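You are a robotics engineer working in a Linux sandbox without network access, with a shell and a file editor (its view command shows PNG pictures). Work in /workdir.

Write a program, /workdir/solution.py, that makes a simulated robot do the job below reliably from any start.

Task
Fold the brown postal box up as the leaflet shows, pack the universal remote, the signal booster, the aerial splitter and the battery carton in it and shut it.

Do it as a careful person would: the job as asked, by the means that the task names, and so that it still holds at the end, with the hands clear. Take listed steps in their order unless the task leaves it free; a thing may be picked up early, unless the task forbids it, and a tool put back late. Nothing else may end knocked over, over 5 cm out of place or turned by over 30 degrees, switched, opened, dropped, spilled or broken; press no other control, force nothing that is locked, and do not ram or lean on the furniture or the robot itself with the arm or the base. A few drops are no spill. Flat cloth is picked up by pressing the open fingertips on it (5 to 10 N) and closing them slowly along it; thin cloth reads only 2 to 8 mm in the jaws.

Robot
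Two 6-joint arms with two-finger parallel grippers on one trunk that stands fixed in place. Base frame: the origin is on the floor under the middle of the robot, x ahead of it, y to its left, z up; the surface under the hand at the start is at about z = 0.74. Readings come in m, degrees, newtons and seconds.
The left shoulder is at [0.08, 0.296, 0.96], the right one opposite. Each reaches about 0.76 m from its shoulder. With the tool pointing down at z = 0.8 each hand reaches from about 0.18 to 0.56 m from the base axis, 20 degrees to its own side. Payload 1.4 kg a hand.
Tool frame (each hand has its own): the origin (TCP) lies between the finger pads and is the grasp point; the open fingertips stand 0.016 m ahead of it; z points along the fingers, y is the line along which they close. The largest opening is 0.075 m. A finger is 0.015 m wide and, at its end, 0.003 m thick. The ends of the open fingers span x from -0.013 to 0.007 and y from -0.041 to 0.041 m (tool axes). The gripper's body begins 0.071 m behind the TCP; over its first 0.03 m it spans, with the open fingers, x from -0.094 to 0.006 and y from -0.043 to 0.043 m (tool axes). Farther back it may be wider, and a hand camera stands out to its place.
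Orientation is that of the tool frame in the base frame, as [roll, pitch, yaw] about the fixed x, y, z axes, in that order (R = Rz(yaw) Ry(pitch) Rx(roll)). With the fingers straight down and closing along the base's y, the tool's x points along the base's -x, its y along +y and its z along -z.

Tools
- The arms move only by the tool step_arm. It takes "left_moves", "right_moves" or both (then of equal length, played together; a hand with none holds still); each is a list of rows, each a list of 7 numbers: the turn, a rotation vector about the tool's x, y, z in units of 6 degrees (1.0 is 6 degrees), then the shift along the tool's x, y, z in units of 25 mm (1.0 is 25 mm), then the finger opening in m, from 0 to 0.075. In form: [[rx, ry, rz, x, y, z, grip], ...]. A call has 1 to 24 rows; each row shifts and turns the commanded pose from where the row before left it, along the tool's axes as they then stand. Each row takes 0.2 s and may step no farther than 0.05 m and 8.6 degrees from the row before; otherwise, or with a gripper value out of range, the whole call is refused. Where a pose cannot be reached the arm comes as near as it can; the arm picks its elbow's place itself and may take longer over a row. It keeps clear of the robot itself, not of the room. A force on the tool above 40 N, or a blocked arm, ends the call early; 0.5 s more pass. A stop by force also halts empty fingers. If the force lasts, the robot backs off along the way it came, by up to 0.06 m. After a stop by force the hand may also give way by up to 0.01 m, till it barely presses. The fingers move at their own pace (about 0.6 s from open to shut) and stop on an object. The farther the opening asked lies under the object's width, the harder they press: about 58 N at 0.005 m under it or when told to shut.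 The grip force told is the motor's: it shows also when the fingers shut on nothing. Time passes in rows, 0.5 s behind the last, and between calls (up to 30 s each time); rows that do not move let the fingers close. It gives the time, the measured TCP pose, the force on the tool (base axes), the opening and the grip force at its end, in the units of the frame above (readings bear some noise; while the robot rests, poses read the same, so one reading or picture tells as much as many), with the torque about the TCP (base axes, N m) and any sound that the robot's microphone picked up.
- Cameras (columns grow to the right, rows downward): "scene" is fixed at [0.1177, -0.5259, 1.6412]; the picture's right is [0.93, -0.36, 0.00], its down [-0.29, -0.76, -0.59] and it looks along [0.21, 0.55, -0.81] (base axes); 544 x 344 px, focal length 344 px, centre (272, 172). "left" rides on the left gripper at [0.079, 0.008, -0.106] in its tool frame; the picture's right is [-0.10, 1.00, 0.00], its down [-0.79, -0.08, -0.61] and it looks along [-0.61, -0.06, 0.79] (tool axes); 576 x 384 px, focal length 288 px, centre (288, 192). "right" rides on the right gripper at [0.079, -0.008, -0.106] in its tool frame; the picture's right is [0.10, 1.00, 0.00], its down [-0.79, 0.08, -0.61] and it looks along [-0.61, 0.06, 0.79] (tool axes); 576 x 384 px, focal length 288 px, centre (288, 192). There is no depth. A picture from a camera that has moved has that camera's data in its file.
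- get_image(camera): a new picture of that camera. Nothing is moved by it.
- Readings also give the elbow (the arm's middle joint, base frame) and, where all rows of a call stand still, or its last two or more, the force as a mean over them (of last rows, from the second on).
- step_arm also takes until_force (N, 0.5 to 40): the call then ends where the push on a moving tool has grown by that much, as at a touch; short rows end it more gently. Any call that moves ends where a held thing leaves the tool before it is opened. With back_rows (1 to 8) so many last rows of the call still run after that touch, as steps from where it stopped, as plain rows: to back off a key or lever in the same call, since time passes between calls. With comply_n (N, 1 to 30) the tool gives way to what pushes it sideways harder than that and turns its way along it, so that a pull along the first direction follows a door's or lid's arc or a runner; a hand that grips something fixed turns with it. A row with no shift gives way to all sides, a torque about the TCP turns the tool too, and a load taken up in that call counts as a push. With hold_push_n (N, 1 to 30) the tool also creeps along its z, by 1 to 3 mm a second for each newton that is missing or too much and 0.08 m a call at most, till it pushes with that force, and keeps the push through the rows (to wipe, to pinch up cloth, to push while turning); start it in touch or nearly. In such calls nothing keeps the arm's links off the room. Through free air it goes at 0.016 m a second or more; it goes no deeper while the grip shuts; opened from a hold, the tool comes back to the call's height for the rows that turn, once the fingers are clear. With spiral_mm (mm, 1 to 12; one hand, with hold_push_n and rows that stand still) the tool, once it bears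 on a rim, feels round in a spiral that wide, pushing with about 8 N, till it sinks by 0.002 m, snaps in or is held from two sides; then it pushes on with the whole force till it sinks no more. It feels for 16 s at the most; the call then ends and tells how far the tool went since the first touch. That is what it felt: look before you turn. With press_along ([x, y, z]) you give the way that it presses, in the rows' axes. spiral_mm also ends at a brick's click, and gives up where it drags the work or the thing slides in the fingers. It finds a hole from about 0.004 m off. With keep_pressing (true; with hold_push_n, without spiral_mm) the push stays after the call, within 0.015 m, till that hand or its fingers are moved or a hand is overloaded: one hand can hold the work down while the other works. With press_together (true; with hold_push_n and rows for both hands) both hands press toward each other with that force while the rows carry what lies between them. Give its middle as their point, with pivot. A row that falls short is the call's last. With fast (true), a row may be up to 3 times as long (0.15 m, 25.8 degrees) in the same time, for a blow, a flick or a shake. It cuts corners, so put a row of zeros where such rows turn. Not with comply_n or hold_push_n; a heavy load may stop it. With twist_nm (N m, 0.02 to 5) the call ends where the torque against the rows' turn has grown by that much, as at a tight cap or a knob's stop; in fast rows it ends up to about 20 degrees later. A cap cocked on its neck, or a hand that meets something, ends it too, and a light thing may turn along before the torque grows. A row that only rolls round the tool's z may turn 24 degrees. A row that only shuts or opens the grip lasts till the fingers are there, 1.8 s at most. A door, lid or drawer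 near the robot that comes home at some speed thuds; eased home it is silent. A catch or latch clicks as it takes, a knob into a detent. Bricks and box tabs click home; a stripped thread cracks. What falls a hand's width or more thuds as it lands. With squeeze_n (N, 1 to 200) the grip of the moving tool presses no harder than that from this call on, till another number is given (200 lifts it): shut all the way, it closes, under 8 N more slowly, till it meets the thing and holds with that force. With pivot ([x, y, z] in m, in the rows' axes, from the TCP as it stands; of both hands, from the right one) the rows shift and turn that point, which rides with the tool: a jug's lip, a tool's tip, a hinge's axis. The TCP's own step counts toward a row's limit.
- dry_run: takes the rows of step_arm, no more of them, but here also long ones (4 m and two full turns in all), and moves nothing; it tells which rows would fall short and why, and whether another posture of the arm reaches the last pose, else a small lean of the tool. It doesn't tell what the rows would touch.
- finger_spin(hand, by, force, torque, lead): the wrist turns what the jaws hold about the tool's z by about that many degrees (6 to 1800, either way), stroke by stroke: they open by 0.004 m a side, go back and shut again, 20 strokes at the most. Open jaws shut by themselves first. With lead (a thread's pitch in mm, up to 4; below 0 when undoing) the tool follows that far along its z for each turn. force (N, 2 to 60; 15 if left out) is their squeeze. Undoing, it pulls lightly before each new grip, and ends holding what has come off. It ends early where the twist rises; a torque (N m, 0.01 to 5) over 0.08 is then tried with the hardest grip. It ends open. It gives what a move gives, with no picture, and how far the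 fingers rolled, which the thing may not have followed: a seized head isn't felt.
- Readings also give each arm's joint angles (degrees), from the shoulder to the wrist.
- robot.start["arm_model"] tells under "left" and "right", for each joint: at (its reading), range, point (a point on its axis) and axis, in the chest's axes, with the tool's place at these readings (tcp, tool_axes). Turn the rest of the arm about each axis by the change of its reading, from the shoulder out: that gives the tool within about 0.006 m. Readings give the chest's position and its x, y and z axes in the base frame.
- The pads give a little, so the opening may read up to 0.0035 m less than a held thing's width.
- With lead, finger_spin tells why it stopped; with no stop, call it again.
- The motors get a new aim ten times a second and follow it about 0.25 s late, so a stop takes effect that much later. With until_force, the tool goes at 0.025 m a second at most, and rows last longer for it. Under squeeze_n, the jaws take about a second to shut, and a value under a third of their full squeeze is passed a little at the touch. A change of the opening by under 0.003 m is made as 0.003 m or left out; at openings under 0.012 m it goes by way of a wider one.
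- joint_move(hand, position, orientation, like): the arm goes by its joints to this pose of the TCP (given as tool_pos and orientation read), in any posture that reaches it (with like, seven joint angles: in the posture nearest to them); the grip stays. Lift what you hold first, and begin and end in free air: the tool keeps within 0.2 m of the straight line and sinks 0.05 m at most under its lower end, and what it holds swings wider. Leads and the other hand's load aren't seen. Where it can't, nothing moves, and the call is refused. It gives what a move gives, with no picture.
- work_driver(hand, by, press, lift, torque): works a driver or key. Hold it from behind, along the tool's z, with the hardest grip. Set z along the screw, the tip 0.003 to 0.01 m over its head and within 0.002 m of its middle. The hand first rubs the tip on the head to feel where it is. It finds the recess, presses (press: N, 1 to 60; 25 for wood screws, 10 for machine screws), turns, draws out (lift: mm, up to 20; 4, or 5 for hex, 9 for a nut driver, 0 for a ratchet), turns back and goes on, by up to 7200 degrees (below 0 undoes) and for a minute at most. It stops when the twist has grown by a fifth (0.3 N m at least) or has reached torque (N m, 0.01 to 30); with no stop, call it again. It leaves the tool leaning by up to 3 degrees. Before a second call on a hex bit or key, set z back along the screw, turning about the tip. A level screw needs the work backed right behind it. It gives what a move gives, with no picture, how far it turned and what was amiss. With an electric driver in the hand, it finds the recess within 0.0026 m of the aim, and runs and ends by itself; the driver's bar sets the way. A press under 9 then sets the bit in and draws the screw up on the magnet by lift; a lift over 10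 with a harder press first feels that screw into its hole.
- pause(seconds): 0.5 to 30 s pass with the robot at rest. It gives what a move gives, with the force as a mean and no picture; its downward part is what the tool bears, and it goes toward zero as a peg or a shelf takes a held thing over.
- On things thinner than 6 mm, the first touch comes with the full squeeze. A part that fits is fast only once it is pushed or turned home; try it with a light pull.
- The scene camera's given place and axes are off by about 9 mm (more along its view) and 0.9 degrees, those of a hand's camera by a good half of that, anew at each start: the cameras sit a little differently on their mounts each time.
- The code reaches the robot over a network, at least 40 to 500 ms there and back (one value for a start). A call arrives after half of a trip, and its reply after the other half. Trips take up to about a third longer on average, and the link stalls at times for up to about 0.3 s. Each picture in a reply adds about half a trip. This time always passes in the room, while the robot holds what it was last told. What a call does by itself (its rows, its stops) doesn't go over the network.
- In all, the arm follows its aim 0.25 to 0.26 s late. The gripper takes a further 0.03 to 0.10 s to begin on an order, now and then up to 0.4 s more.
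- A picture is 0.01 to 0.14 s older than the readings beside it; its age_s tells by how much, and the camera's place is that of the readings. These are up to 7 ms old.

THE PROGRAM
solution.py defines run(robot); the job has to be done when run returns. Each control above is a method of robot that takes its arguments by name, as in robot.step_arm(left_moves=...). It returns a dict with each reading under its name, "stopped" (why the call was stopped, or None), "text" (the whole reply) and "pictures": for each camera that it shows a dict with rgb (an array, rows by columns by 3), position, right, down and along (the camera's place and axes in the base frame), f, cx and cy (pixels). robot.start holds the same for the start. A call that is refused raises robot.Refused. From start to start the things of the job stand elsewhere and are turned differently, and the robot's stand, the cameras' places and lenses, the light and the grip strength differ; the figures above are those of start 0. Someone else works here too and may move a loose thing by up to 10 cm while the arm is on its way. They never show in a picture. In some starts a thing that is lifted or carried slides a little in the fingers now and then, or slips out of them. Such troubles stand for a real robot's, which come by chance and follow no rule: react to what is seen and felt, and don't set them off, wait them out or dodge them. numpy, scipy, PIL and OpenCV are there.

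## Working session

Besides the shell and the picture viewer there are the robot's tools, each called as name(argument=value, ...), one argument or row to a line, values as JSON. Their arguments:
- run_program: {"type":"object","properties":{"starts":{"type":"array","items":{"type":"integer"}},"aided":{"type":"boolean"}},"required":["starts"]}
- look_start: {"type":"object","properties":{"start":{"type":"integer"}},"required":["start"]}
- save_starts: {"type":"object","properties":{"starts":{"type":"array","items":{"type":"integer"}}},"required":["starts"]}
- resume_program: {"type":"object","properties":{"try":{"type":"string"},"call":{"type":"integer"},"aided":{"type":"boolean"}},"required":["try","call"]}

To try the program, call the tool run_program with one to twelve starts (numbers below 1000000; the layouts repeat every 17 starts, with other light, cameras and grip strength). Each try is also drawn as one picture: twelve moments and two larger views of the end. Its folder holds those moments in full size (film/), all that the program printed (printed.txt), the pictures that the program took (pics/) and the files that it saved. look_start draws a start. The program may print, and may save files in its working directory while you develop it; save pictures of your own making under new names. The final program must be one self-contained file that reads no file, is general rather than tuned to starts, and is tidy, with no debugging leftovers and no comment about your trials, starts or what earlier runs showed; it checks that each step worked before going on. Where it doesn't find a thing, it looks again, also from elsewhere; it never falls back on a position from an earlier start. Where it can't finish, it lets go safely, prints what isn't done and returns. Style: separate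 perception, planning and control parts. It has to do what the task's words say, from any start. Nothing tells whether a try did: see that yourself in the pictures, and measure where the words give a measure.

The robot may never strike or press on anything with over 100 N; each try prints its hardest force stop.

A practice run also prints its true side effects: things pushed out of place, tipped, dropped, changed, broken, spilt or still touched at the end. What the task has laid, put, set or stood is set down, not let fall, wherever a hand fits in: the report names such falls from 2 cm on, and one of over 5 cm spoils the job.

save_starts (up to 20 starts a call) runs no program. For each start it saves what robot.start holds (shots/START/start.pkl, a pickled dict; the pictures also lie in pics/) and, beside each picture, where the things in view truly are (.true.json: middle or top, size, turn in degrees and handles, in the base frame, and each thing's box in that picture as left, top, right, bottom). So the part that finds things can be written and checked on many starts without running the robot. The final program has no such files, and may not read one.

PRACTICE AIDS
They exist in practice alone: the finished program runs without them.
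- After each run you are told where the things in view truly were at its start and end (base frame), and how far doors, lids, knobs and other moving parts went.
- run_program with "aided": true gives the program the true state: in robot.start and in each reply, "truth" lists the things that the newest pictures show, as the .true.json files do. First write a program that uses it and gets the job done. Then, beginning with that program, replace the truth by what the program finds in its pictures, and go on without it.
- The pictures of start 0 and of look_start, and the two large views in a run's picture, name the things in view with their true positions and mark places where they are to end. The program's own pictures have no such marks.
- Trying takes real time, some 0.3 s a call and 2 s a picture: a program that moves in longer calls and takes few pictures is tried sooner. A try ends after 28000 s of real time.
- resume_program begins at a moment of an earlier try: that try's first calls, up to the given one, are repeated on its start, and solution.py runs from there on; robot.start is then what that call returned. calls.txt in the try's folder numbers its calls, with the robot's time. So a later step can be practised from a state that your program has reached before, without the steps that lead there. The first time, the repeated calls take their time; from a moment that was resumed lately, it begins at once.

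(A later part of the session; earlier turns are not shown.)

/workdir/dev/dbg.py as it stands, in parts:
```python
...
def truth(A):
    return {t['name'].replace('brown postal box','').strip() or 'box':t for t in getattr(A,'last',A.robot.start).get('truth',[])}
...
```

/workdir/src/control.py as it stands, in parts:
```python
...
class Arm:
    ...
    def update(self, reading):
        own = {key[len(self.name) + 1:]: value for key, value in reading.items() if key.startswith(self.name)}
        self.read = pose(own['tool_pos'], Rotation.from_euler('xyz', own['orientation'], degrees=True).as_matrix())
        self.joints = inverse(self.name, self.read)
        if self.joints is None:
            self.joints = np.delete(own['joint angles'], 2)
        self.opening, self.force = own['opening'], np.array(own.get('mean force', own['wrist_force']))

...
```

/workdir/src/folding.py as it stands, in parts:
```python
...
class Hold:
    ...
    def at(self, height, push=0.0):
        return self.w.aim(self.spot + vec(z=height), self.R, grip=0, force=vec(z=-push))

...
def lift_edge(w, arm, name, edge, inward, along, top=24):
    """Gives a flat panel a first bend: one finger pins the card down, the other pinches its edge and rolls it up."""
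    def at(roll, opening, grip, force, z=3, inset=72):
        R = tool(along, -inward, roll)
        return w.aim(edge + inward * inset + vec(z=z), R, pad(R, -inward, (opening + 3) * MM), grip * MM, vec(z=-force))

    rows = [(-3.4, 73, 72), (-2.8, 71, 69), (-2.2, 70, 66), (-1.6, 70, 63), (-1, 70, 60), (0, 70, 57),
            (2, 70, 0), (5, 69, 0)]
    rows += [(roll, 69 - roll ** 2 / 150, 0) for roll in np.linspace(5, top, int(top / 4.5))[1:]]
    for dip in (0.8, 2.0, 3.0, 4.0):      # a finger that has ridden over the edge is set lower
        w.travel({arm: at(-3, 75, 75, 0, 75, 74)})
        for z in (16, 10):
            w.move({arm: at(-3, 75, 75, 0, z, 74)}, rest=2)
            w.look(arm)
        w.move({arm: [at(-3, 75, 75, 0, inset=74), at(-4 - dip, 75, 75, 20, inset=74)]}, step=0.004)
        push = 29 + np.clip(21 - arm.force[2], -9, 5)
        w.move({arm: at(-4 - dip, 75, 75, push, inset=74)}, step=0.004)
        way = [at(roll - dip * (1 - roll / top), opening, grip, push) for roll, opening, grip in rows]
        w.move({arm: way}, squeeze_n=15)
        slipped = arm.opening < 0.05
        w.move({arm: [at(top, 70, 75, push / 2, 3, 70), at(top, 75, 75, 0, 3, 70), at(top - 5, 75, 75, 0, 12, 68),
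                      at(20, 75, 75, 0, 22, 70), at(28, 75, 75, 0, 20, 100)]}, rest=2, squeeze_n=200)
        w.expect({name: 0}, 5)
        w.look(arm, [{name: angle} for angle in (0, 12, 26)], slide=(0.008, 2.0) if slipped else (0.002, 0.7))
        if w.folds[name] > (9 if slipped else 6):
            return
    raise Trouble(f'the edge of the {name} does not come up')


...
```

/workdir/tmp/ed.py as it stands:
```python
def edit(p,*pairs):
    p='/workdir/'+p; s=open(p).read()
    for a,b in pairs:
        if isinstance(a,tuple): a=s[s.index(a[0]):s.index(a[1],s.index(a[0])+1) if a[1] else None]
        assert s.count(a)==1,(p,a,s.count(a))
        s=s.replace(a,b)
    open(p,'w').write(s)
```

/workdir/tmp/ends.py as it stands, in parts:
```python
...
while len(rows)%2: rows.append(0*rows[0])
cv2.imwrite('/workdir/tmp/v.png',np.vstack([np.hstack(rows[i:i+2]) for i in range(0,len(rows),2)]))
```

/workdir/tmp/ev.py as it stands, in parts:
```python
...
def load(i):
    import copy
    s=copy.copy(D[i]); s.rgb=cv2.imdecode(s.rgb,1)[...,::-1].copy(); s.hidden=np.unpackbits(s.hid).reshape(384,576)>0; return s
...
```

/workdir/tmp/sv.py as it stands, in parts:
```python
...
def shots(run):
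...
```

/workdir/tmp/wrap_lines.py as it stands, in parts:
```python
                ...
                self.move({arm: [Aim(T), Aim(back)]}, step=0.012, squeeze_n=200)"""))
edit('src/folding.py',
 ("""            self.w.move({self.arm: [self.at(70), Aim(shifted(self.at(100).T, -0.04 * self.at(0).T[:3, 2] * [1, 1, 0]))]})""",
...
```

```bash
cd /workdir && W=190 tmp/lg 091_start204 315 380
```

```text
 [315] t560 stand_by/rise 1 r p[294.7 -55.9 220] F[0 0 1] o74.9 
 [316] t562 stand_by/reach 8 r p[289.5 -344.3 200.1] F[2 -1 1] o74.9 
 [317] t565 look_closely/look_over 11 l p[292.8 58.3 223.8] F[-1 1 -1] o74.9 
 [318] LOOK l sup 277 ag 0 shift [0.4 0.2 0.5] dbox [-0.4 -1.5] be [-3.1 -1.2] -0.2 | true side+=90 rim=91 bear+=88 inner=88 front=89 wing+=98 fear-=90 bear-=86 | off {}
 [319] t566 stand_by/rise 1 l p[292.9 58.6 223.8] F[-3 1 -2] o74.9 
 [320] t569 stand_by/reach 8 l p[287.6 347.7 204] F[3 0 1] o74.9 
 [321] t572 fold_wing/fold_lid_panel 10 l p[379.5 -5.5 147.5] F[-4 2 1] o0.0 
 [322] t575 start/lift_edge 12 r p[506.3 -187.5 92.6] F[-6 -2 -0] o74.9 
 [323] t576 start/lift_edge 4 r p[505.8 -187.5 35.3] F[-2 -0 2] o74.9 
 [324] LOOK r sup 94 ag 2 shift [1.1 0.3 1.2] dbox [2.7 -0] be [-0.4 -1.2] -0.2 | true bear+=88 bear-=86 side+=90 rim=91 inner=88 side-=89 | off {}
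 [325] t578 start/lift_edge 3 r p[498.7 -188.3 23.3] F[5 1 -1] o74.9 
 [326] LOOK r sup 79 ag 3 shift [0.6 0 0.4] dbox [1.6 -0.7] be [1.2 -2] 0.1 | true bear+=88 bear-=86 side+=90 rim=91 inner=88 side-=89 | off {}
 [327] t581 start/lift_edge 9 r p[503 -186.8 15.8] F[-6 -1 21] o74.4 
 [328] t582 start/lift_edge 3 r p[503.1 -187.7 14] F[-6 -0 30] o74.2 
 [329] t586 start/lift_edge 12 r p[478.4 -188 20.5] F[2 -0 19] o38.9 
 [330] t589 start/lift_edge 10 r p[461.4 -188.4 49.5] F[2 1 -3] o74.9 
 [331] LOOK r sup 77 ag 0 shift [-0.2 0.3 0.6] dbox [0.6 -0.4] be [1.8 -2.4] -0.1 | true wing-=7 bear+=88 bear-=86 side+=90 rim=91 wing+=98 inner=88 | off {'wing+': 93}
 [332] t591 start/lift_edge 4 r p[507.1 -183.6 92.2] F[-7 -2 0] o74.9 
 [333] t593 start/lift_edge 4 r p[500.3 -188 35.1] F[-1 1 2] o74.9 
 [334] LOOK r sup 83 ag 4 shift [0.1 0.4 1.2] dbox [-0.1 1.2] be [1.7 -1.2] -0.1 | true wing-=7 bear+=88 bear-=86 side+=90 rim=91 inner=88 side-=89 | off {}
 [335] t595 start/lift_edge 3 r p[500.5 -189.6 27.5] F[-0 -1 2] o74.9 
 [336] LOOK r sup 84 ag 4 shift [0 0.2 1.1] dbox [0.2 0.1] be [1.9 -1.1] -0.1 | true wing-=7 bear+=88 bear-=86 side+=90 rim=91 inner=88 side-=89 | off {}
 [337] t598 start/lift_edge 9 r p[500.6 -189.3 16] F[-7 -0 25] o74.2 
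 [338] t599 start/lift_edge 2 r p[500.4 -189.4 15.1] F[-8 -1 30] o74.2 
 [339] t602 start/lift_edge 12 r p[488.9 -187 24] F[5 -2 15] o46.6 
 [340] t605 start/lift_edge 8 r p[459.6 -188.9 48.5] F[3 1 -1] o74.6 
 [341] LOOK r sup 66 ag 0 shift [0.4 0 0.7] dbox [5.8 -4.8] be [0.9 -1.6] -0.4 | true wing-=21 bear+=88 bear-=86 rim=91 side+=90 side-=89 inner=88 | off {}
 [342] t608 fold_lid_panel/ready 5 r p[503.1 -199.4 54.6] F[-5 -1 -0] o74.6 
 [343] t609 fold_lid_panel/__enter__ 3 l p[363.2 -92.8 96.1] F[-4 2 2] o0.0 
 [344] t610 __enter__/press 3 l p[366 -95.2 35] F[-1 0 2] o0.0 
 [345] t613 __enter__/press 11 l p[365.1 -92.4 17.7] F[0 -1 22] o0.0 
 [346] t615 fold_lid_panel/bend 4 r p[491.2 -199.3 42.2] F[-1 -0 2] o74.6 
 [347] LOOK r sup 92 ag 0 shift [0.3 0.1 0.9] dbox [0.6 0] be [1.5 -1.6] -0.5 | true wing-=21 bear+=88 bear-=86 wing+=97 side+=90 side-=89 inner=88 | off {}
 [348] t616 fold_lid_panel/bend 3 r p[488 -200.5 25.1] F[0 -0 0] o74.6 
 [349] t622 fold_lid_panel/bend 24 r p[405.6 -200.9 30.2] F[2 -1 7] o74.9 
 [350] t624 fold_lid_panel/bend 4 r p[405.6 -200.9 30.1] F[2 -1 6] o74.9 
 [351] t626 fold_lid_panel/bend 7 r p[428.1 -198.5 68.5] F[-0 -0 -2] o74.6 
 [352] t627 fold_lid_panel/bend 2 r p[447.3 -197.3 106.4] F[-1 0 1] o74.6 
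 [353] t628 fold_lid_panel/measure 5 r p[430 -203.1 114.2] F[3 1 -0] o74.6 
 [354] LOOK r sup 99 ag 0 shift [-0.4 0.7 -0] dbox [-0.6 0] be [0.9 -1.6] -0.3 | true bear+=88 bear-=86 wing+=97 wing-=98 side+=90 side-=89 inner=88 | off {}
 [355] t631 __exit__/ease 6 l p[370.9 -98 29.8] F[0 0 -3] o0.0 
 [356] t633 fold_lid_panel/__exit__ 4 l p[374.9 -80.3 118.9] F[4 -3 -0] o0.0 
== [356] t633 10 folding the lid's far wing: box(383,45,-90) wing+=97 bear-=86 rim=91 side-=89 inner=88 front=89 fear-=90 wing-=98 bear+=88 side+=90
```

```bash
cd /workdir && cat > solution.py <<'E'
import numpy as np
def run(robot):
    s=robot.start
    print({k[6:]:v for k,v in s.items() if k in('right_tool_pos','right_orientation','right_wrist_force','right_opening','right_grasp_force')},s['stopped'] if 'stopped' in s else '')
    r=robot.get_image(camera='right')
    print([(t['name'][17:],t.get('now'),t['centre']) for t in r['truth'] if 'wing' in t['name'] or t['name']=='brown postal box'])
E
sed -n '326,337p' runs/089_start204/calls.txt
```

```text
326 576.9 s get_image
327 579.1 s step_arm
328 580.7 s step_arm
329 580.9 s get_image
330 582.5 s step_arm
331 582.7 s get_image
332 585.5 s step_arm
333 586.4 s step_arm
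334 589.6 s step_arm
335 592.0 s step_arm
336 592.2 s get_image
337 594.5 s step_arm
```

resume_program(
  try="089_start204",
  call=333,
  aided=true,
)

```text
start 204: the program ran to its end; ended at 587 s after 1 calls; force stops 0; side effects: wj box left dust is still touched; picture: runs/092_start204/film.png
truly, at the start (base frame, m): brown postal box middle [0.321, 0.082, 0.741], turned -177.0 degrees; universal remote middle [0.434, 0.46, 0.749], turned -163.0 degrees; brown postal box inside top [0.321, 0.081, 0.743], turned -177.0 degrees; signal booster middle [0.614, -0.173, 0.751], turned -76.0 degrees; aerial splitter middle [0.363, -0.322, 0.748], turned 140.0 degrees; battery carton middle [0.243, 0.437, 0.748], turned -157.0 degrees; brown postal box inner wall middle [0.312, 0.244, 0.741], turned to -0.0 degrees (shut 90.0, open 0.0); brown postal box wall top middle [0.313, 0.216, 0.741], turned to -0.0 degrees (shut 90.0, open 0.0); brown postal box front wall middle [0.315, 0.189, 0.741], turned to -0.0 degrees (shut 90.0, open 0.0); brown postal box left front ear middle [0.441, 0.197, 0.741], turned to -0.0 degrees (shut 90.0, open 0.0); brown postal box lid flap middle [0.337, -0.221, 0.741], turned to 0.0 degrees (shut 90.0, open 0.0); brown postal box left side middle [0.447, 0.089, 0.741], turned to 0.0 degrees (shut 90.0, open 0.0); brown postal box right lid wing middle [0.217, -0.134, 0.741], turned to 0.0 degrees (shut 90.0, open 0.0); brown postal box lid middle [0.332, -0.125, 0.741], turned to 0.0 degrees (shut 90.0, open 0.0); brown postal box back wall middle [0.327, -0.024, 0.741], turned to -0.0 degrees (shut 90.0, open 0.0); brown postal box left lid wing middle [0.448, -0.121, 0.741], turned to 0.0 degrees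 (shut 90.0, open 0.0)
truly, at the end (base frame, m): brown postal box middle [0.384, 0.042, 0.742], turned -179.0 degrees; universal remote middle [0.434, 0.46, 0.749], turned -163.0 degrees; brown postal box inside top [0.384, 0.041, 0.743], turned -179.0 degrees; signal booster middle [0.614, -0.173, 0.751], turned -76.0 degrees; aerial splitter middle [0.371, -0.375, 0.748], turned 91.0 degrees; battery carton middle [0.243, 0.437, 0.748], turned -157.0 degrees; brown postal box left lid wing middle [0.504, -0.166, 0.741], turned to -0.2 degrees (shut 90.0, open 0.0); brown postal box lid middle [0.388, -0.165, 0.742], turned to -0.0 degrees (shut 90.0, open 0.0); brown postal box lid flap middle [0.389, -0.262, 0.742], turned to 0.1 degrees (shut 90.0, open 0.0); brown postal box right back ear middle [0.312, -0.038, 0.766], turned to 87.7 degrees (shut 90.0, open 0.0); brown postal box left back ear middle [0.46, -0.037, 0.766], turned to 85.6 degrees (shut 90.0, open 0.0); brown postal box back wall middle [0.386, -0.064, 0.742], turned to -0.0 degrees (shut 90.0, open 0.0); brown postal box right side middle [0.283, 0.041, 0.766], turned to 89.8 degrees (shut 90.0, open 0.0); brown postal box left side middle [0.486, 0.044, 0.766], turned to 89.4 degrees (shut 90.0, open 0.0); brown postal box inner wall middle [0.383, 0.117, 0.766], turned to 87.9 degrees (shut 90.0, open 0.0); brown postal box right lid wing middle [0.293, -0.17, 0.76], turned to 97.6 degrees (shut 90.0, open 0.0)
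truly, parts that move: brown postal box inner wall turns from 90 (shut) to 0 (open) degrees: -0 at the start, -0 to 87.9 on the way, 87.9 at the end; brown postal box wall top turns from 90 (shut) to 0 (open) degrees: -0 at the start, -0 to -0 on the way, -0 at the end; brown postal box front wall turns from 90 (shut) to 0 (open) degrees: -0 at the start, -0 to -0 on the way, -0 at the end; brown postal box left front ear turns from 90 (shut) to 0 (open) degrees: -0 at the start, -0 to -0 on the way, -0 at the end; brown postal box lid flap turns from 90 (shut) to 0 (open) degrees: 0 at the start, 0 to 0.1 on the way, 0.1 at the end; brown postal box left side turns from 90 (shut) to 0 (open) degrees: 0 at the start, 0 to 89.4 on the way, 89.4 at the end; brown postal box right lid wing turns from 90 (shut) to 0 (open) degrees: 0 at the start, 0 to 97.6 on the way, 97.6 at the end; brown postal box lid turns from 90 (shut) to 0 (open) degrees: 0 at the start, 0 to 0 on the way, -0 at the end
{'tool_pos': [0.485, -0.1903, 0.758], 'orientation': [174.0, -1.2, -93.7], 'wrist_force': [-5.9, 2.3, 29.8], 'opening': 0.0742, 'grasp_force': 0.1} None
[('', None, [0.384, 0.042, 0.742]), ('left lid wing', -0.2, [0.504, -0.166, 0.741]), ('right lid wing', 97.6, [0.293, -0.17, 0.76])]
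```

resume_program(
  try="089_start204",
  call=334,
  aided=true,
)

```text
start 204: the program ran to its end; ended at 590 s after 1 calls; force stops 0; side effects: wj box lid is still touched; picture: runs/093_start204/film.png
truly, at the start (base frame, m): brown postal box middle [0.321, 0.082, 0.741], turned -177.0 degrees; universal remote middle [0.434, 0.46, 0.749], turned -163.0 degrees; brown postal box inside top [0.321, 0.081, 0.743], turned -177.0 degrees; signal booster middle [0.614, -0.173, 0.751], turned -76.0 degrees; aerial splitter middle [0.363, -0.322, 0.748], turned 140.0 degrees; battery carton middle [0.243, 0.437, 0.748], turned -157.0 degrees; brown postal box inner wall middle [0.312, 0.244, 0.741], turned to -0.0 degrees (shut 90.0, open 0.0); brown postal box wall top middle [0.313, 0.216, 0.741], turned to -0.0 degrees (shut 90.0, open 0.0); brown postal box front wall middle [0.315, 0.189, 0.741], turned to -0.0 degrees (shut 90.0, open 0.0); brown postal box left front ear middle [0.441, 0.197, 0.741], turned to -0.0 degrees (shut 90.0, open 0.0); brown postal box lid flap middle [0.337, -0.221, 0.741], turned to 0.0 degrees (shut 90.0, open 0.0); brown postal box left side middle [0.447, 0.089, 0.741], turned to 0.0 degrees (shut 90.0, open 0.0); brown postal box right lid wing middle [0.217, -0.134, 0.741], turned to 0.0 degrees (shut 90.0, open 0.0); brown postal box lid middle [0.332, -0.125, 0.741], turned to 0.0 degrees (shut 90.0, open 0.0); brown postal box back wall middle [0.327, -0.024, 0.741], turned to -0.0 degrees (shut 90.0, open 0.0); brown postal box left lid wing middle [0.448, -0.121, 0.741], turned to 0.0 degrees (shut 90.0, open 0.0)
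truly, at the end (base frame, m): brown postal box middle [0.381, 0.043, 0.742], turned -179.0 degrees; brown postal box inside top [0.382, 0.041, 0.743], turned -179.0 degrees; signal booster middle [0.614, -0.173, 0.751], turned -76.0 degrees; aerial splitter middle [0.371, -0.375, 0.748], turned 91.0 degrees; battery carton middle [0.243, 0.437, 0.748], turned -157.0 degrees; brown postal box left lid wing middle [0.5, -0.166, 0.742], turned to 0.1 degrees (shut 90.0, open 0.0); brown postal box lid middle [0.384, -0.164, 0.741], turned to 0.0 degrees (shut 90.0, open 0.0); brown postal box lid flap middle [0.385, -0.261, 0.742], turned to 0.1 degrees (shut 90.0, open 0.0); brown postal box right back ear middle [0.308, -0.037, 0.766], turned to 87.7 degrees (shut 90.0, open 0.0); brown postal box left back ear middle [0.457, -0.036, 0.766], turned to 85.6 degrees (shut 90.0, open 0.0); brown postal box back wall middle [0.383, -0.063, 0.742], turned to -0.0 degrees (shut 90.0, open 0.0); brown postal box wall top middle [0.381, 0.122, 0.79], turned to 91.3 degrees (shut 90.0, open 0.0); brown postal box right side middle [0.28, 0.042, 0.766], turned to 89.8 degrees (shut 90.0, open 0.0); brown postal box left side middle [0.483, 0.044, 0.766], turned to 89.4 degrees (shut 90.0, open 0.0); brown postal box inner wall middle [0.381, 0.118, 0.766], turned to 87.9 degrees (shut 90.0, open 0.0); brown postal box front wall middle [0.38, 0.125, 0.766], turned to 89.4 degrees (shut 90.0, open 0.0)
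truly, parts that move: brown postal box inner wall turns from 90 (shut) to 0 (open) degrees: -0 at the start, -0 to 87.9 on the way, 87.9 at the end; brown postal box wall top turns from 90 (shut) to 0 (open) degrees: -0 at the start, -0 to 91.3 on the way, 91.3 at the end; brown postal box front wall turns from 90 (shut) to 0 (open) degrees: -0 at the start, -0 to 89.4 on the way, 89.4 at the end; brown postal box left front ear turns from 90 (shut) to 0 (open) degrees: -0 at the start, -0 to -0 on the way, -0 at the end; brown postal box lid flap turns from 90 (shut) to 0 (open) degrees: 0 at the start, 0 to 0.1 on the way, 0.1 at the end; brown postal box left side turns from 90 (shut) to 0 (open) degrees: 0 at the start, 0 to 89.4 on the way, 89.4 at the end; brown postal box right lid wing turns from 90 (shut) to 0 (open) degrees: 0 at the start, 0 to 0 on the way, 0 at the end; brown postal box lid turns from 90 (shut) to 0 (open) degrees: 0 at the start, 0 to 0 on the way, 0 at the end
{'tool_pos': [0.4647, -0.1882, 0.7604], 'orientation': [-157.1, 3.0, -93.4], 'wrist_force': [3.2, -0.8, 8.5], 'opening': 0.0247, 'grasp_force': 0.1} None
[('', None, [0.381, 0.043, 0.742]), ('left lid wing', 0.1, [0.5, -0.166, 0.742])]
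```

```bash
cd /workdir && python - <<'E'
import sys; sys.path.insert(0,'tmp')
from ed import edit
edit('src/folding.py',
 ("""        return w.aim(edge + inward * inset + vec(z=z), R, pad(R, -inward, (opening + 3) * MM), grip * MM, vec(z=-force))
""","""        return w.aim(edge + inward * (inset - outward) + vec(z=z), R, pad(R, -inward, (opening + 3) * MM), grip * MM,
                     vec(z=-force))
"""),
 ("""    for dip in (0.8, 2.0, 3.0, 4.0):      # a finger that has ridden over the edge is set lower
""","""    for dip, outward in ((0.8, 0), (2, 1.5), (3, 3), (3, 4.5)):      # the outer finger may have landed on the card
"""),
 ("""        way = [at(roll - dip * (1 - roll / top), opening, grip, push) for roll, opening, grip in rows]
""","""        way = [at(roll - dip * (1 - roll / top), opening - outward, max(grip - outward, 0), push)
               for roll, opening, grip in rows]
"""))
import cv2,numpy as np
d='/workdir/runs/089_start202/pics/'
ims=[]
for n in ('274_left','279_left','285_left','290_left','297_left','311_right','316_left','340_right','345_left'):
    im=cv2.imread(d+f'{n}.png')[0:330,30:540].copy(); cv2.putText(im,str(n),(5,22),0,0.8,(0,255,255),2); ims.append(im)
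cv2.imwrite('/workdir/tmp/v.png',np.vstack([np.hstack(ims[i:i+3]) for i in (0,3,6)]))
E
W=140 tmp/lg 090_start202 222 266 | grep -v "LOOK l sup.*zzz"
```

```text
 [222] t394 fold_ear/__exit__ 4 l p[389.9 84.5 116.7] F[0 -0 -3] o0.0 
== [222] t394 6 folding an ear in: box(399,36,-91) fear+=82 side+=78 bear+=87 side-=82 bear-=88 fear-=90
 [223] t396 carry_out/square_sides 5 r p[409.3 -53.5 185.8] F[-3 -4 -1] o74.8 
 [224] t397 square_sides/__enter__ 1 l p[379.7 62.4 97.5] F[0 -0 2] o0.0 
 [225] t398 __enter__/press 3 l p[378.7 61.6 33.8] F[-1 0 2] o0.0 
 [226] t400 __enter__/press 8 l p[379.8 64.3 18.4] F[-2 1 22] o0.0 
 [227] t402 square_sides/square_side 7 r p[301.6 -9.1 47.4] F[0 -1 2] o40.3 
 [228] t405 square_sides/square_side 8 r p[325.2 -3.8 47.2] F[-7 -2 1] o40.6 
 [229] t406 square_sides/square_side 3 r p[311.1 1.6 98.9] F[0 -0 -2] o40.3 
 [230] t409 square_sides/square_side 9 r p[504.8 -11.8 51.5] F[-1 0 2] o40.3 
 [231] t411 square_sides/square_side 8 r p[484.3 -11.1 45] F[8 2 -2] o40.6 
 [232] t413 square_sides/square_side 4 r p[507.6 -7.6 97.6] F[0 0 -2] o40.3 
 [233] t415 carry_out/square_sides 6 r p[401.1 -59.7 184.5] F[-0 -0 -1] o75.1 
 [234] LOOK r sup 122 ag 1 shift [-0.1 0.1 1.5] dbox [-0.8 2.4] be [1.8 0.4] -0.9 | true fear+=82 side+=90 fear-=90 bear+=87 side-=86 bear-=
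 [235] t417 __exit__/ease 5 l p[383.5 59.4 30.6] F[2 -1 -2] o0.0 
 [236] t419 square_sides/__exit__ 4 l p[386.8 79.9 116.4] F[0 -0 -2] o0.0 
== [236] t419 7 squaring the sides: box(399,33,-91) fear+=82 side+=90 bear+=87 side-=86 bear-=88 fear-=90
 [237] t422 carry_out/fold_front 13 r p[376.6 -136.1 121.2] F[3 0 -0] o0.0 
 [238] t424 fold_front/lift_edge 4 l p[395.4 165.3 92.6] F[-1 1 0] o74.5 
 [239] t425 fold_front/lift_edge 4 l p[393.6 171.2 34.1] F[-2 -1 2] o74.5 
 [240] LOOK l sup 97 ag 0 shift [-0.3 -0.7 0.7] dbox [-1.3 -0.4] be [0.5 0.1] 0.2 | true fear+=82 fear-=90 bear+=87 bear-=88 | off {}
 [241] t427 fold_front/lift_edge 3 l p[394.6 172.2 26.3] F[-1 0 1] o74.5 
 [242] LOOK l sup 95 ag 0 shift [-0.1 -0.6 0.8] dbox [-0.9 -0.2] be [-0.4 -0.1] 0.3 | true fear+=82 fear-=90 bear+=87 bear-=88 | off {}
 [243] t430 fold_front/lift_edge 7 l p[393.9 175.9 15.2] F[-0 -8 25] o73.7 
 [244] t431 fold_front/lift_edge 2 l p[392.2 176.8 14.1] F[-1 -8 28] o73.7 
 [245] t434 fold_front/lift_edge 14 l p[389.2 156.9 25.8] F[-4 4 21] o56.8 G3 
 [246] t437 fold_front/lift_edge 9 l p[391.7 130.3 48.7] F[-4 3 1] o74.8 
 [247] LOOK l sup 64 ag 3 shift [-0.4 -0.8 1.3] dbox [-1.1 -1.6] be [-0.5 -1.6] -0.7 | true rim=8 fear+=82 inner=2 fear-=85 bear+=87 side+=9
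 [248] t440 carry_out/fold_front 8 l p[401.4 228.3 59.8] F[4 -0 -2] o0.0 
 [249] t441 fold_front/__enter__ 4 r p[384 1 90.2] F[-4 -1 0] o0.0 
 [250] t443 __enter__/press 3 r p[384.2 1.5 28.7] F[-0 0 2] o0.0 
 [251] t445 __enter__/press 10 r p[383.5 0.1 13.3] F[-1 -1 19] o0.0 
 [252] t447 roll_front/scoop_front 5 l p[404.6 239.1 26.2] F[0 0 1] o0.0 
 [253] LOOK l sup 69 ag 0 shift [0.9 0.7 1.4] dbox [0.3 3.1] be [-0.1 1.4] -1.2 | true inner=2 bear+=87 rim=8 side+=90 bear-=87 fear+=82 sid
 [254] t451 roll_front/scoop_front 14 l p[398.2 110.1 100.3] F[-0 2 0] o0.0 
 [255] t454 fold_front/roll_front 9 l p[406 197.7 114] F[1 0 -2] o0.0 
 [256] t455 roll_front/crease_rim 3 l p[401.9 185.3 114.9] F[4 1 -1] o50.2 
 [257] LOOK l sup 130 ag 0 shift [0.2 0.1 1.2] dbox [0.9 0.7] be [0.9 0.2] -1.0 | true inner=4 bear+=87 side+=86 rim=22 bear-=87 front=29 fe
 [258] t459 roll_front/crease_rim 8 l p[398.9 147.6 55.5] F[-2 1 0] o16.2 
 [259] t460 roll_front/crease_rim 4 l p[399.2 150 53.1] F[-4 3 0] o2.3 G54 
 [260] t464 roll_front/crease_rim 12 l p[395 127.8 52.6] F[-4 2 4] o2.3 G54 
 [261] t466 roll_front/crease_rim 8 l p[399.5 144 52.4] F[5 -1 -2] o40.3 
 [262] t468 roll_front/crease_rim 3 l p[407.4 158.8 123.5] F[-0 -1 -2] o40.3 
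 [263] t470 roll_front/scoop_front 7 l p[404.2 214.7 69.3] F[0 1 2] o0.0 
 [264] LOOK l sup 61 ag 0 shift [0.5 -0.4 1.2] dbox [0.4 -0.7] be [1.3 -0.5] -0.0 | true inner=4 rim=29 bear+=87 side+=86 front=29 bear-=87 
 [265] t474 roll_front/scoop_front 15 l p[396.4 130.2 74.2] F[-2 3 4] o55.4 
 [266] t477 fold_front/roll_front 9 l p[395.9 93.2 64.4] F[-2 1 4] o40.3 
```

View /workdir/tmp/v.png

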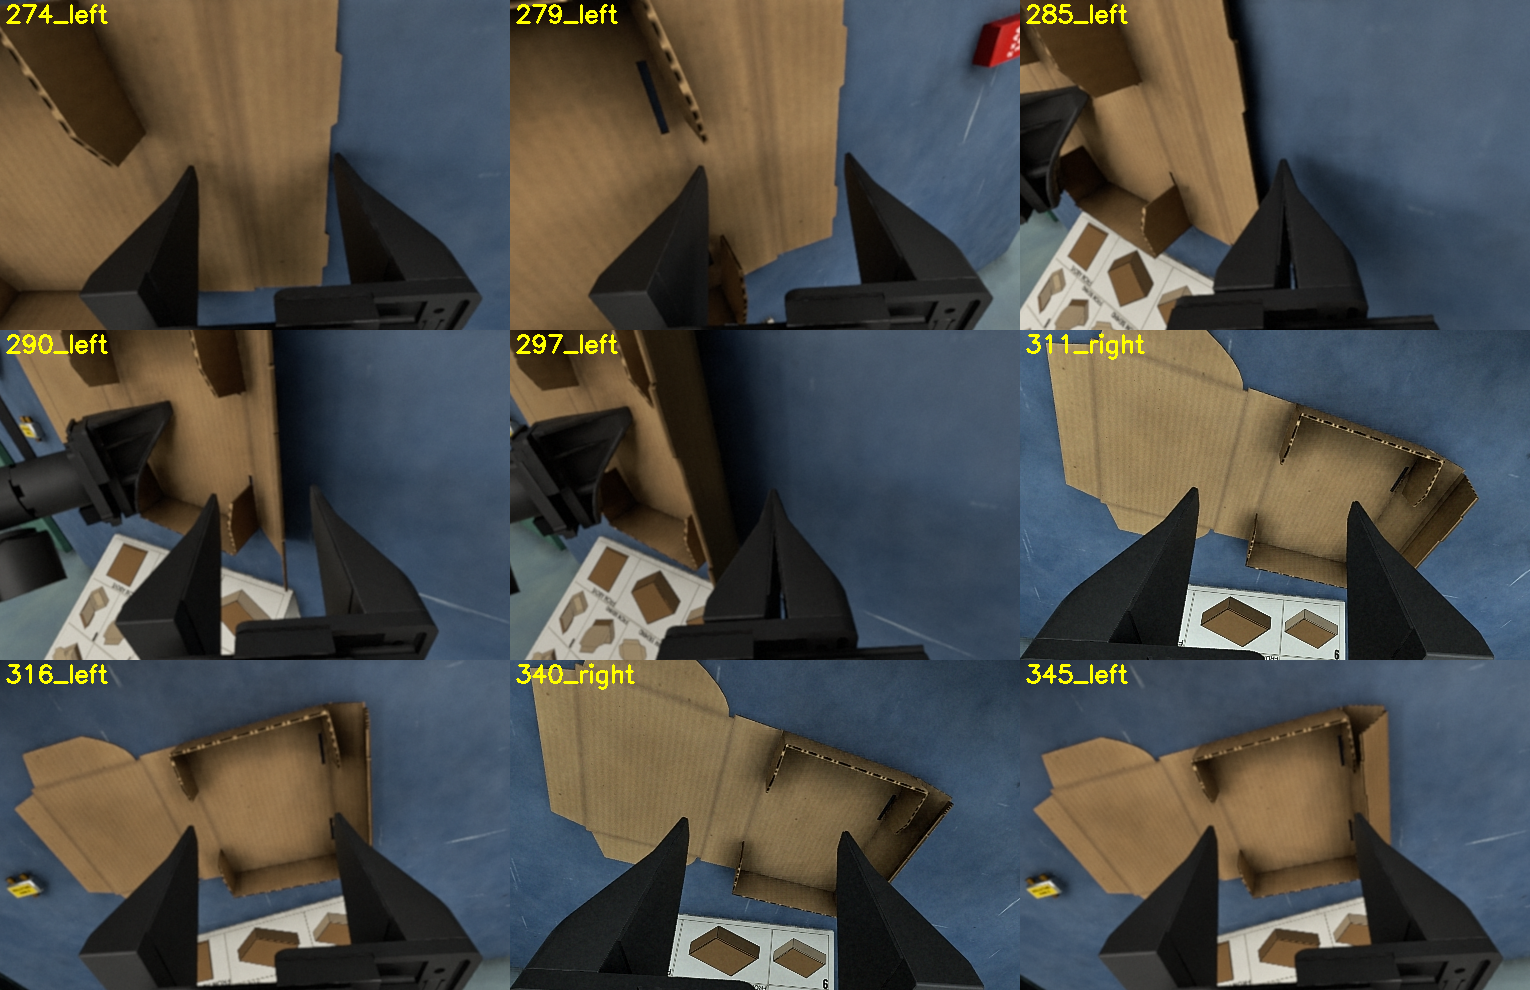

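```bash
cd /workdir && cat > dev/peek.py <<'E'
import numpy as np
def run(robot):
    s=robot.start
    for h in('left','right'): print(h,[s[h+'_'+k] for k in('tool_pos','orientation','wrist_force','opening','grasp_force')])
    T={}
    for c in('right','left','scene'): T.update({t['name'][17:]:t.get('now',t['centre']) for t in robot.get_image(camera=c)['truth'] if 'postal' in t['name']})
    print(T)
E
cp dev/peek.py solution.py
```

```text
(no output)
```

resume_program(
  try="089_start202",
  call=345,
  aided=true,
)

```text
start 202: the program crashed; ended at 631 s after 1 calls; force stops 0; side effects: wj box is still touched; picture: runs/094_start202/film.png
truly, at the start (base frame, m): brown postal box middle [0.413, 0.113, 0.741], turned 155.0 degrees; universal remote middle [0.285, 0.493, 0.749], turned -180.0 degrees; brown postal box inside top [0.412, 0.111, 0.743], turned 155.0 degrees; signal booster middle [0.303, -0.401, 0.751], turned 35.0 degrees; aerial splitter middle [0.413, -0.323, 0.748], turned -12.0 degrees; battery carton middle [0.234, 0.238, 0.748], turned 162.0 degrees; brown postal box right front ear middle [0.343, 0.263, 0.741], turned to -0.0 degrees (shut 90.0, open 0.0); brown postal box front wall middle [0.457, 0.209, 0.741], turned to -0.0 degrees (shut 90.0, open 0.0); brown postal box wall top middle [0.469, 0.235, 0.741], turned to -0.0 degrees (shut 90.0, open 0.0); brown postal box right side middle [0.298, 0.165, 0.741], turned to 0.0 degrees (shut 90.0, open 0.0); brown postal box inner wall middle [0.48, 0.259, 0.741], turned to -0.0 degrees (shut 90.0, open 0.0); brown postal box right back ear middle [0.255, 0.069, 0.741], turned to 0.0 degrees (shut 90.0, open 0.0); brown postal box left front ear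 middle [0.572, 0.158, 0.741], turned to -0.0 degrees (shut 90.0, open 0.0); brown postal box back wall middle [0.369, 0.016, 0.741], turned to -0.0 degrees (shut 90.0, open 0.0); brown postal box left side middle [0.528, 0.06, 0.741], turned to 0.0 degrees (shut 90.0, open 0.0); brown postal box left back ear middle [0.484, -0.036, 0.741], turned to 0.0 degrees (shut 90.0, open 0.0)
truly, at the end (base frame, m): brown postal box middle [0.409, 0.024, 0.741], turned 177.0 degrees; universal remote middle [0.285, 0.493, 0.749], turned -180.0 degrees; brown postal box inside top [0.408, 0.022, 0.743], turned 177.0 degrees; signal booster middle [0.303, -0.401, 0.751], turned 35.0 degrees; aerial splitter middle [0.426, -0.384, 0.748], turned -90.0 degrees; battery carton middle [0.385, 0.389, 0.748], turned 179.0 degrees; brown postal box wall top middle [0.413, 0.103, 0.791], turned to 81.7 degrees (shut 90.0, open 0.0); brown postal box right back ear middle [0.33, -0.05, 0.766], turned to 89.2 degrees (shut 90.0, open 0.0); brown postal box inner wall middle [0.413, 0.099, 0.767], turned to 97.4 degrees (shut 90.0, open 0.0); brown postal box front wall middle [0.413, 0.106, 0.766], turned to 89.5 degrees (shut 90.0, open 0.0); brown postal box right side middle [0.307, 0.03, 0.766], turned to 88.9 degrees (shut 90.0, open 0.0); brown postal box back wall middle [0.402, -0.082, 0.741], turned to 0.0 degrees (shut 90.0, open 0.0); brown postal box right front ear middle [0.341, 0.107, 0.767], turned to 89.6 degrees (shut 90.0, open 0.0); brown postal box left back ear middle [0.478, -0.06, 0.766], turned to 86.3 degrees (shut 90.0, open 0.0); brown postal box left front ear middle [0.486, 0.098, 0.767], turned to 89.6 degrees (shut 90.0, open 0.0); brown postal box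 left side middle [0.51, 0.018, 0.766], turned to 88.9 degrees (shut 90.0, open 0.0)
truly, parts that move: brown postal box right front ear turns from 90 (shut) to 0 (open) degrees: -0 at the start, -69.1 to 148.4 on the way, 89.6 at the end; brown postal box front wall turns from 90 (shut) to 0 (open) degrees: -0 at the start, -0.1 to 91.5 on the way, 89.5 at the end; brown postal box wall top turns from 90 (shut) to 0 (open) degrees: -0 at the start, -0 to 81.7 on the way, 81.7 at the end; brown postal box right side turns from 90 (shut) to 0 (open) degrees: 0 at the start, 0 to 158 on the way, 88.9 at the end; brown postal box inner wall turns from 90 (shut) to 0 (open) degrees: -0 at the start, -0 to 121.4 on the way, 97.4 at the end; brown postal box right back ear turns from 90 (shut) to 0 (open) degrees: 0 at the start, -69 to 164.3 on the way, 89.2 at the end; brown postal box left front ear turns from 90 (shut) to 0 (open) degrees: -0 at the start, -44.8 to 166.7 on the way, 89.6 at the end; brown postal box back wall turns from 90 (shut) to 0 (open) degrees: -0 at the start, -0.1 to -0 on the way, 0 at the end
left [[0.3998, 0.0917, 0.85], [-176.6, -0.4, -136.2], [0.0, -0.3, -1.3], 0.0, 41.5]
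right [[0.3821, -0.0012, 0.7532], [148.3, -0.8, 179.4], [0.6, 0.2, 20.0], 0.0, 40.4]
Traceback (most recent call last):
  File "solution.py", line 6, in run
    for c in('right','left','scene'): T.update({t['name'][17:]:t.get('now',t['centre']) for t in robot.get_image(camera=c)['truth'] if 'postal' in t['name']})
                                                                           ~^^^^^^^^^^
KeyError: 'centre'
```

resume_program(
  try="089_start202",
  call=261,
  aided=true,
)

```text
start 202: the program crashed; ended at 463 s after 1 calls; force stops 0; side effects: wj box is still touched; wj box inner is still touched; picture: runs/095_start202/film.png
truly, at the start (base frame, m): brown postal box middle [0.413, 0.113, 0.741], turned 155.0 degrees; universal remote middle [0.285, 0.493, 0.749], turned -180.0 degrees; brown postal box inside top [0.412, 0.111, 0.743], turned 155.0 degrees; signal booster middle [0.303, -0.401, 0.751], turned 35.0 degrees; aerial splitter middle [0.413, -0.323, 0.748], turned -12.0 degrees; battery carton middle [0.234, 0.238, 0.748], turned 162.0 degrees; brown postal box right front ear middle [0.343, 0.263, 0.741], turned to -0.0 degrees (shut 90.0, open 0.0); brown postal box front wall middle [0.457, 0.209, 0.741], turned to -0.0 degrees (shut 90.0, open 0.0); brown postal box wall top middle [0.469, 0.235, 0.741], turned to -0.0 degrees (shut 90.0, open 0.0); brown postal box right side middle [0.298, 0.165, 0.741], turned to 0.0 degrees (shut 90.0, open 0.0); brown postal box inner wall middle [0.48, 0.259, 0.741], turned to -0.0 degrees (shut 90.0, open 0.0); brown postal box right back ear middle [0.255, 0.069, 0.741], turned to 0.0 degrees (shut 90.0, open 0.0); brown postal box left front ear middle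 [0.572, 0.158, 0.741], turned to -0.0 degrees (shut 90.0, open 0.0); brown postal box back wall middle [0.369, 0.016, 0.741], turned to -0.0 degrees (shut 90.0, open 0.0); brown postal box left side middle [0.528, 0.06, 0.741], turned to 0.0 degrees (shut 90.0, open 0.0); brown postal box left back ear middle [0.484, -0.036, 0.741], turned to 0.0 degrees (shut 90.0, open 0.0)
truly, at the end (base frame, m): brown postal box middle [0.405, 0.024, 0.741], turned 177.0 degrees; universal remote middle [0.285, 0.493, 0.749], turned -180.0 degrees; brown postal box inside top [0.405, 0.022, 0.743], turned 177.0 degrees; signal booster middle [0.303, -0.401, 0.751], turned 35.0 degrees; aerial splitter middle [0.426, -0.384, 0.748], turned -90.0 degrees; battery carton middle [0.385, 0.389, 0.748], turned 179.0 degrees; brown postal box wall top middle [0.409, 0.102, 0.793], turned to 48.1 degrees (shut 90.0, open 0.0); brown postal box inner wall middle [0.408, 0.076, 0.789], turned to 53.6 degrees (shut 90.0, open 0.0); brown postal box front wall middle [0.409, 0.105, 0.766], turned to 91.3 degrees (shut 90.0, open 0.0); brown postal box right front ear middle [0.334, 0.101, 0.769], turned to 98.5 degrees (shut 90.0, open 0.0); brown postal box right back ear middle [0.325, -0.051, 0.769], turned to 89.3 degrees (shut 90.0, open 0.0); brown postal box right side middle [0.301, 0.029, 0.766], turned to 83.8 degrees (shut 90.0, open 0.0); brown postal box back wall middle [0.4, -0.082, 0.741], turned to 0.0 degrees (shut 90.0, open 0.0); brown postal box left front ear middle [0.484, 0.092, 0.768], turned to 103.4 degrees (shut 90.0, open 0.0); brown postal box left back ear middle [0.478, -0.059, 0.768], turned to 86.5 degrees (shut 90.0, open 0.0); brown postal box left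 side middle [0.509, 0.019, 0.766], turned to 84.9 degrees (shut 90.0, open 0.0)
truly, parts that move: brown postal box right front ear turns from 90 (shut) to 0 (open) degrees: -0 at the start, -69.1 to 148.4 on the way, 98.5 at the end; brown postal box front wall turns from 90 (shut) to 0 (open) degrees: -0 at the start, -0.1 to 91.5 on the way, 91.3 at the end; brown postal box wall top turns from 90 (shut) to 0 (open) degrees: -0 at the start, -0 to 53 on the way, 48.1 at the end; brown postal box right side turns from 90 (shut) to 0 (open) degrees: 0 at the start, 0 to 158 on the way, 83.8 at the end; brown postal box inner wall turns from 90 (shut) to 0 (open) degrees: -0 at the start, -0 to 53.6 on the way, 53.6 at the end; brown postal box right back ear turns from 90 (shut) to 0 (open) degrees: 0 at the start, -69 to 164.3 on the way, 89.3 at the end; brown postal box left front ear turns from 90 (shut) to 0 (open) degrees: -0 at the start, -44.8 to 166.7 on the way, 103.4 at the end; brown postal box back wall turns from 90 (shut) to 0 (open) degrees: -0 at the start, -0 to -0 on the way, 0 at the end
left [[0.3957, 0.0921, 0.7997], [-160.0, 0.3, 178.1], [0.2, 7.1, 20.9], 0.04, 0.0]
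right [[0.3802, 0.003, 0.7532], [148.2, -0.8, 180.0], [0.5, -0.3, 19.7], 0.0, 41.4]
Traceback (most recent call last):
  File "solution.py", line 6, in run
    for c in('right','left','scene'): T.update({t['name'][17:]:t.get('now',t['centre']) for t in robot.get_image(camera=c)['truth'] if 'postal' in t['name']})
                                                                           ~^^^^^^^^^^
KeyError: 'centre'
```

```bash
cd /workdir && sed -i "s/t.get('now',t\['centre'\])/t.get('now',t.get('centre'))/" dev/peek.py && cp dev/peek.py solution.py && sed -n '338,353p' runs/089_start202/calls.txt | tr '\n' ' '; W=150 tmp/lg 090_start202 266 290
```

```text
338 617.6 s step_arm 339 619.4 s step_arm 340 620.3 s step_arm 341 622.3 s step_arm 342 624.6 s step_arm 343 628.1 s step_arm 344 629.5 s step_arm 345 630.4 s step_arm 346 632.4 s step_arm 347 633.9 s step_arm 348 634.8 s step_arm 349 637.4 s step_arm 350 638.3 s joint_move 351 641.1 s step_arm 352 642.1 s joint_move 353 642.3 s get_image  [266] t477 fold_front/roll_front 9 l p[395.9 93.2 64.4] F[-2 1 4] o40.3 
 [267] t479 fold_front/tuck_front 5 l p[395.5 89.2 53.5] F[-3 2 7] o40.3 
 [268] t482 fold_front/tuck_front 8 l p[395.6 81 27] F[-1 0 4] o36.0 G3 
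 [269] t484 fold_front/tuck_front 6 l p[396.4 89.1 26.9] F[4 -2 5] o22.9 G15 
 [270] t486 fold_front/lock_front 8 l p[396.8 95.2 27.6] F[3 -2 2] o8.4 G45 
 [271] t488 lock_front/let_go 4 l p[396.3 96.8 26.6] F[1 -1 -0] o17.4 
 [272] t488 lock_front/let_go 1 l p[396.3 96.9 26.6] F[2 -0 0] o17.4 
 [273] t490 fold_front/lock_front 2 l p[395.6 96.4 31.1] F[1 -1 -2] o17.4 
 [274] t492 fold_front/lock_front 8 l p[396.3 95.1 32.7] F[4 -2 1] o9.0 G11 
 [275] t495 fold_front/lock_front 11 l p[397.2 97 20.8] F[0 -1 16] o9.3 G12 CLICK*2 
 [276] t496 fold_front/lock_front 2 l p[396.5 95.7 23.3] F[-3 1 -6] o9.0 G11 
 [277] t498 lock_front/let_go 4 l p[396 95.9 24.4] F[0 0 -3] o22.0 
 [278] t499 lock_front/let_go 1 l p[396.1 95.8 24.5] F[-0 -1 -1] o22.0 
 [279] t501 fold_front/lock_front 7 l p[396.4 96.3 85.7] F[0 -0 -2] o22.0 
 [280] t504 fold_front/lock_front 8 l p[394.8 93.6 83.9] F[5 -3 -1] o0.0 
 [281] t507 fold_front/lock_front 14 l p[395.2 94.6 66.2] F[1 -0 24] o0.0 
 [282] t508 fold_front/lock_front 3 l p[397.7 92.1 87.5] F[1 -1 -2] o0.0 
 [283] t509 lock_front/rise 1 l p[401.4 91.7 109.9] F[0 -1 -2] o0.0 
 [284] t511 __exit__/ease 5 r p[387.5 1.8 25.3] F[3 2 -3] o0.0 
 [285] t513 fold_front/__exit__ 4 r p[389.5 -19.1 114.1] F[4 1 0] o0.0 
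 [286] t514 stand_by/rise 1 r p[388.8 -20.6 114.4] F[-2 0 -0] o0.0 
 [287] t516 stand_by/reach 9 r p[291.3 -349.9 199.4] F[2 -0 0] o0.0 
 [288] t519 fold_front/look_over 10 l p[303.1 36.7 219.7] F[1 -1 -2] o75.1 
 [289] LOOK l sup 261 ag 0 shift [0.1 0.5 -0.2] dbox [-2.3 -0.4] be [-1 -0.9] -0.2 | true side+=90 fear+=90 rim=90 bear+=87 inner=89 front=89 fear-=90
 [290] t521 stand_by/rise 1 l p[303.5 36.7 219.4] F[2 -1 -0] o75.1 
```

resume_program(
  try="089_start202",
  call=343,
  aided=true,
)

```text
start 202: the program ran to its end; ended at 629 s after 3 calls; force stops 0; side effects: wj box is still touched; wj box roll is still touched; picture: runs/096_start202/film.png
truly, at the start (base frame, m): brown postal box middle [0.413, 0.113, 0.741], turned 155.0 degrees; universal remote middle [0.285, 0.493, 0.749], turned -180.0 degrees; brown postal box inside top [0.412, 0.111, 0.743], turned 155.0 degrees; signal booster middle [0.303, -0.401, 0.751], turned 35.0 degrees; aerial splitter middle [0.413, -0.323, 0.748], turned -12.0 degrees; battery carton middle [0.234, 0.238, 0.748], turned 162.0 degrees; brown postal box right front ear middle [0.343, 0.263, 0.741], turned to -0.0 degrees (shut 90.0, open 0.0); brown postal box front wall middle [0.457, 0.209, 0.741], turned to -0.0 degrees (shut 90.0, open 0.0); brown postal box wall top middle [0.469, 0.235, 0.741], turned to -0.0 degrees (shut 90.0, open 0.0); brown postal box right side middle [0.298, 0.165, 0.741], turned to 0.0 degrees (shut 90.0, open 0.0); brown postal box inner wall middle [0.48, 0.259, 0.741], turned to -0.0 degrees (shut 90.0, open 0.0); brown postal box right back ear middle [0.255, 0.069, 0.741], turned to 0.0 degrees (shut 90.0, open 0.0); brown postal box left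 front ear middle [0.572, 0.158, 0.741], turned to -0.0 degrees (shut 90.0, open 0.0); brown postal box back wall middle [0.369, 0.016, 0.741], turned to -0.0 degrees (shut 90.0, open 0.0); brown postal box left side middle [0.528, 0.06, 0.741], turned to 0.0 degrees (shut 90.0, open 0.0); brown postal box left back ear middle [0.484, -0.036, 0.741], turned to 0.0 degrees (shut 90.0, open 0.0)
truly, at the end (base frame, m): brown postal box middle [0.409, 0.024, 0.741], turned 177.0 degrees; universal remote middle [0.285, 0.493, 0.749], turned -180.0 degrees; brown postal box inside top [0.408, 0.022, 0.743], turned 177.0 degrees; signal booster middle [0.303, -0.401, 0.751], turned 35.0 degrees; aerial splitter middle [0.426, -0.384, 0.748], turned -90.0 degrees; battery carton middle [0.385, 0.389, 0.748], turned 179.0 degrees; brown postal box wall top middle [0.413, 0.102, 0.791], turned to 82.1 degrees (shut 90.0, open 0.0); brown postal box inner wall middle [0.413, 0.098, 0.767], turned to 97.0 degrees (shut 90.0, open 0.0); brown postal box front wall middle [0.413, 0.105, 0.766], turned to 90.5 degrees (shut 90.0, open 0.0); brown postal box right front ear middle [0.341, 0.106, 0.767], turned to 90.0 degrees (shut 90.0, open 0.0); brown postal box right back ear middle [0.33, -0.05, 0.766], turned to 89.2 degrees (shut 90.0, open 0.0); brown postal box right side middle [0.307, 0.03, 0.766], turned to 88.9 degrees (shut 90.0, open 0.0); brown postal box back wall middle [0.402, -0.082, 0.741], turned to 0.0 degrees (shut 90.0, open 0.0); brown postal box left back ear middle [0.478, -0.06, 0.766], turned to 86.3 degrees (shut 90.0, open 0.0); brown postal box left side middle [0.51, 0.018, 0.766], turned to 88.9 degrees (shut 90.0, open 0.0); brown postal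 box lid middle [0.397, -0.183, 0.741], turned to -0.0 degrees (shut 90.0, open 0.0)
truly, parts that move: brown postal box right front ear turns from 90 (shut) to 0 (open) degrees: -0 at the start, -0 to 98.7 on the way, 90 at the end; brown postal box front wall turns from 90 (shut) to 0 (open) degrees: -0 at the start, -0 to 91.4 on the way, 90.5 at the end; brown postal box wall top turns from 90 (shut) to 0 (open) degrees: -0 at the start, -0 to 82.1 on the way, 82.1 at the end; brown postal box right side turns from 90 (shut) to 0 (open) degrees: 0 at the start, 0 to 90.5 on the way, 88.9 at the end; brown postal box inner wall turns from 90 (shut) to 0 (open) degrees: -0 at the start, -0 to 121.4 on the way, 97 at the end; brown postal box right back ear turns from 90 (shut) to 0 (open) degrees: 0 at the start, 0 to 89.3 on the way, 89.2 at the end; brown postal box left front ear turns from 90 (shut) to 0 (open) degrees: -0 at the start, -0 to 103.6 on the way, 90.1 at the end; brown postal box back wall turns from 90 (shut) to 0 (open) degrees: -0 at the start, -0.1 to -0 on the way, 0 at the end
left [[0.3967, 0.0944, 0.807], [-178.0, -0.7, -136.2], [-0.6, 0.4, 25.5], 0.0, 41.7]
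right [[0.3822, -0.0013, 0.753], [148.3, -0.7, 179.4], [-0.3, -1.3, 19.9], 0.0, 40.3]
{'': [0.409, 0.024, 0.741], 'inside': None, 'wall top': 82.0, 'inner wall': 97.1, 'front wall': 90.5, 'right front ear': 90.0, 'right back ear': 89.2, 'right side': 88.9, 'back wall': 0.0, 'left back ear': 86.3, 'left side': 88.9, 'lid': -0.0}
```

```bash
cd /workdir && grep -a "^== " runs/090_start202/log.txt | sed -n '8,10p' | cut -c1-200; python - <<'E'
import pickle,sys
sys.path.insert(0,'dev'); sys.path.insert(0,'src')
import os; os.chdir('tmp')
from wrap import *
S=pickle.load(open('/workdir/runs/090_start202/shots.pkl','rb'))
for s in S:
    if 240<=s.n<=300: t=s.truth.get('brown postal box'); print(s.n,t and (t['centre'],t['yaw']),[s.truth[k]['centre'] for k in s.truth if 'wall top' in k])
E
for f in runs/08[25]_start*/log.txt runs/090_start*/log.txt; do grep -a "^== .* 8 folding" $f | grep -ao "rim=[0-9]*" | tr '\n' ' '; grep -a -c "lock_front/ease" $f | tr '\n' ';'; done
```

```text
== [236] t419 7 squaring the sides: box(399,33,-91) fear+=82 side+=90 bear+=87 side-=86 bear-=88 fear-=90
== [291] t524 8 folding and locking the front wall: box(403,33,-92) fear+=90 side+=90 rim=90 front=89 inner=89 bear+=87 side-=89 bear-=87 fear-=90
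== [317] t570 9 folding the lid's near wing: box(402,35,-91) fear+=90 side+=90 rim=90 front=89 inner=89 bear+=87 wing+=92 side-=89 bear-=87 fear-=90
rim=85 2;rim=92 0;rim=90 2;rim=91 0;rim=91 2;rim=91 0;rim=90 0;rim=90 0;rim=91 0;rim=89 2;rim=90 0;rim=91 0;rim=90 0;rim=90 0;rim=90 0;rim=91 0;rim=90 0;rim=90 0;rim=91 0;rim=91 0;rim=90 0;rim=90 0;rim=90 0;Traceback (most recent call last):
  File "<stdin>", line 4, in <module>
ModuleNotFoundError: No module named 'wrap'
```

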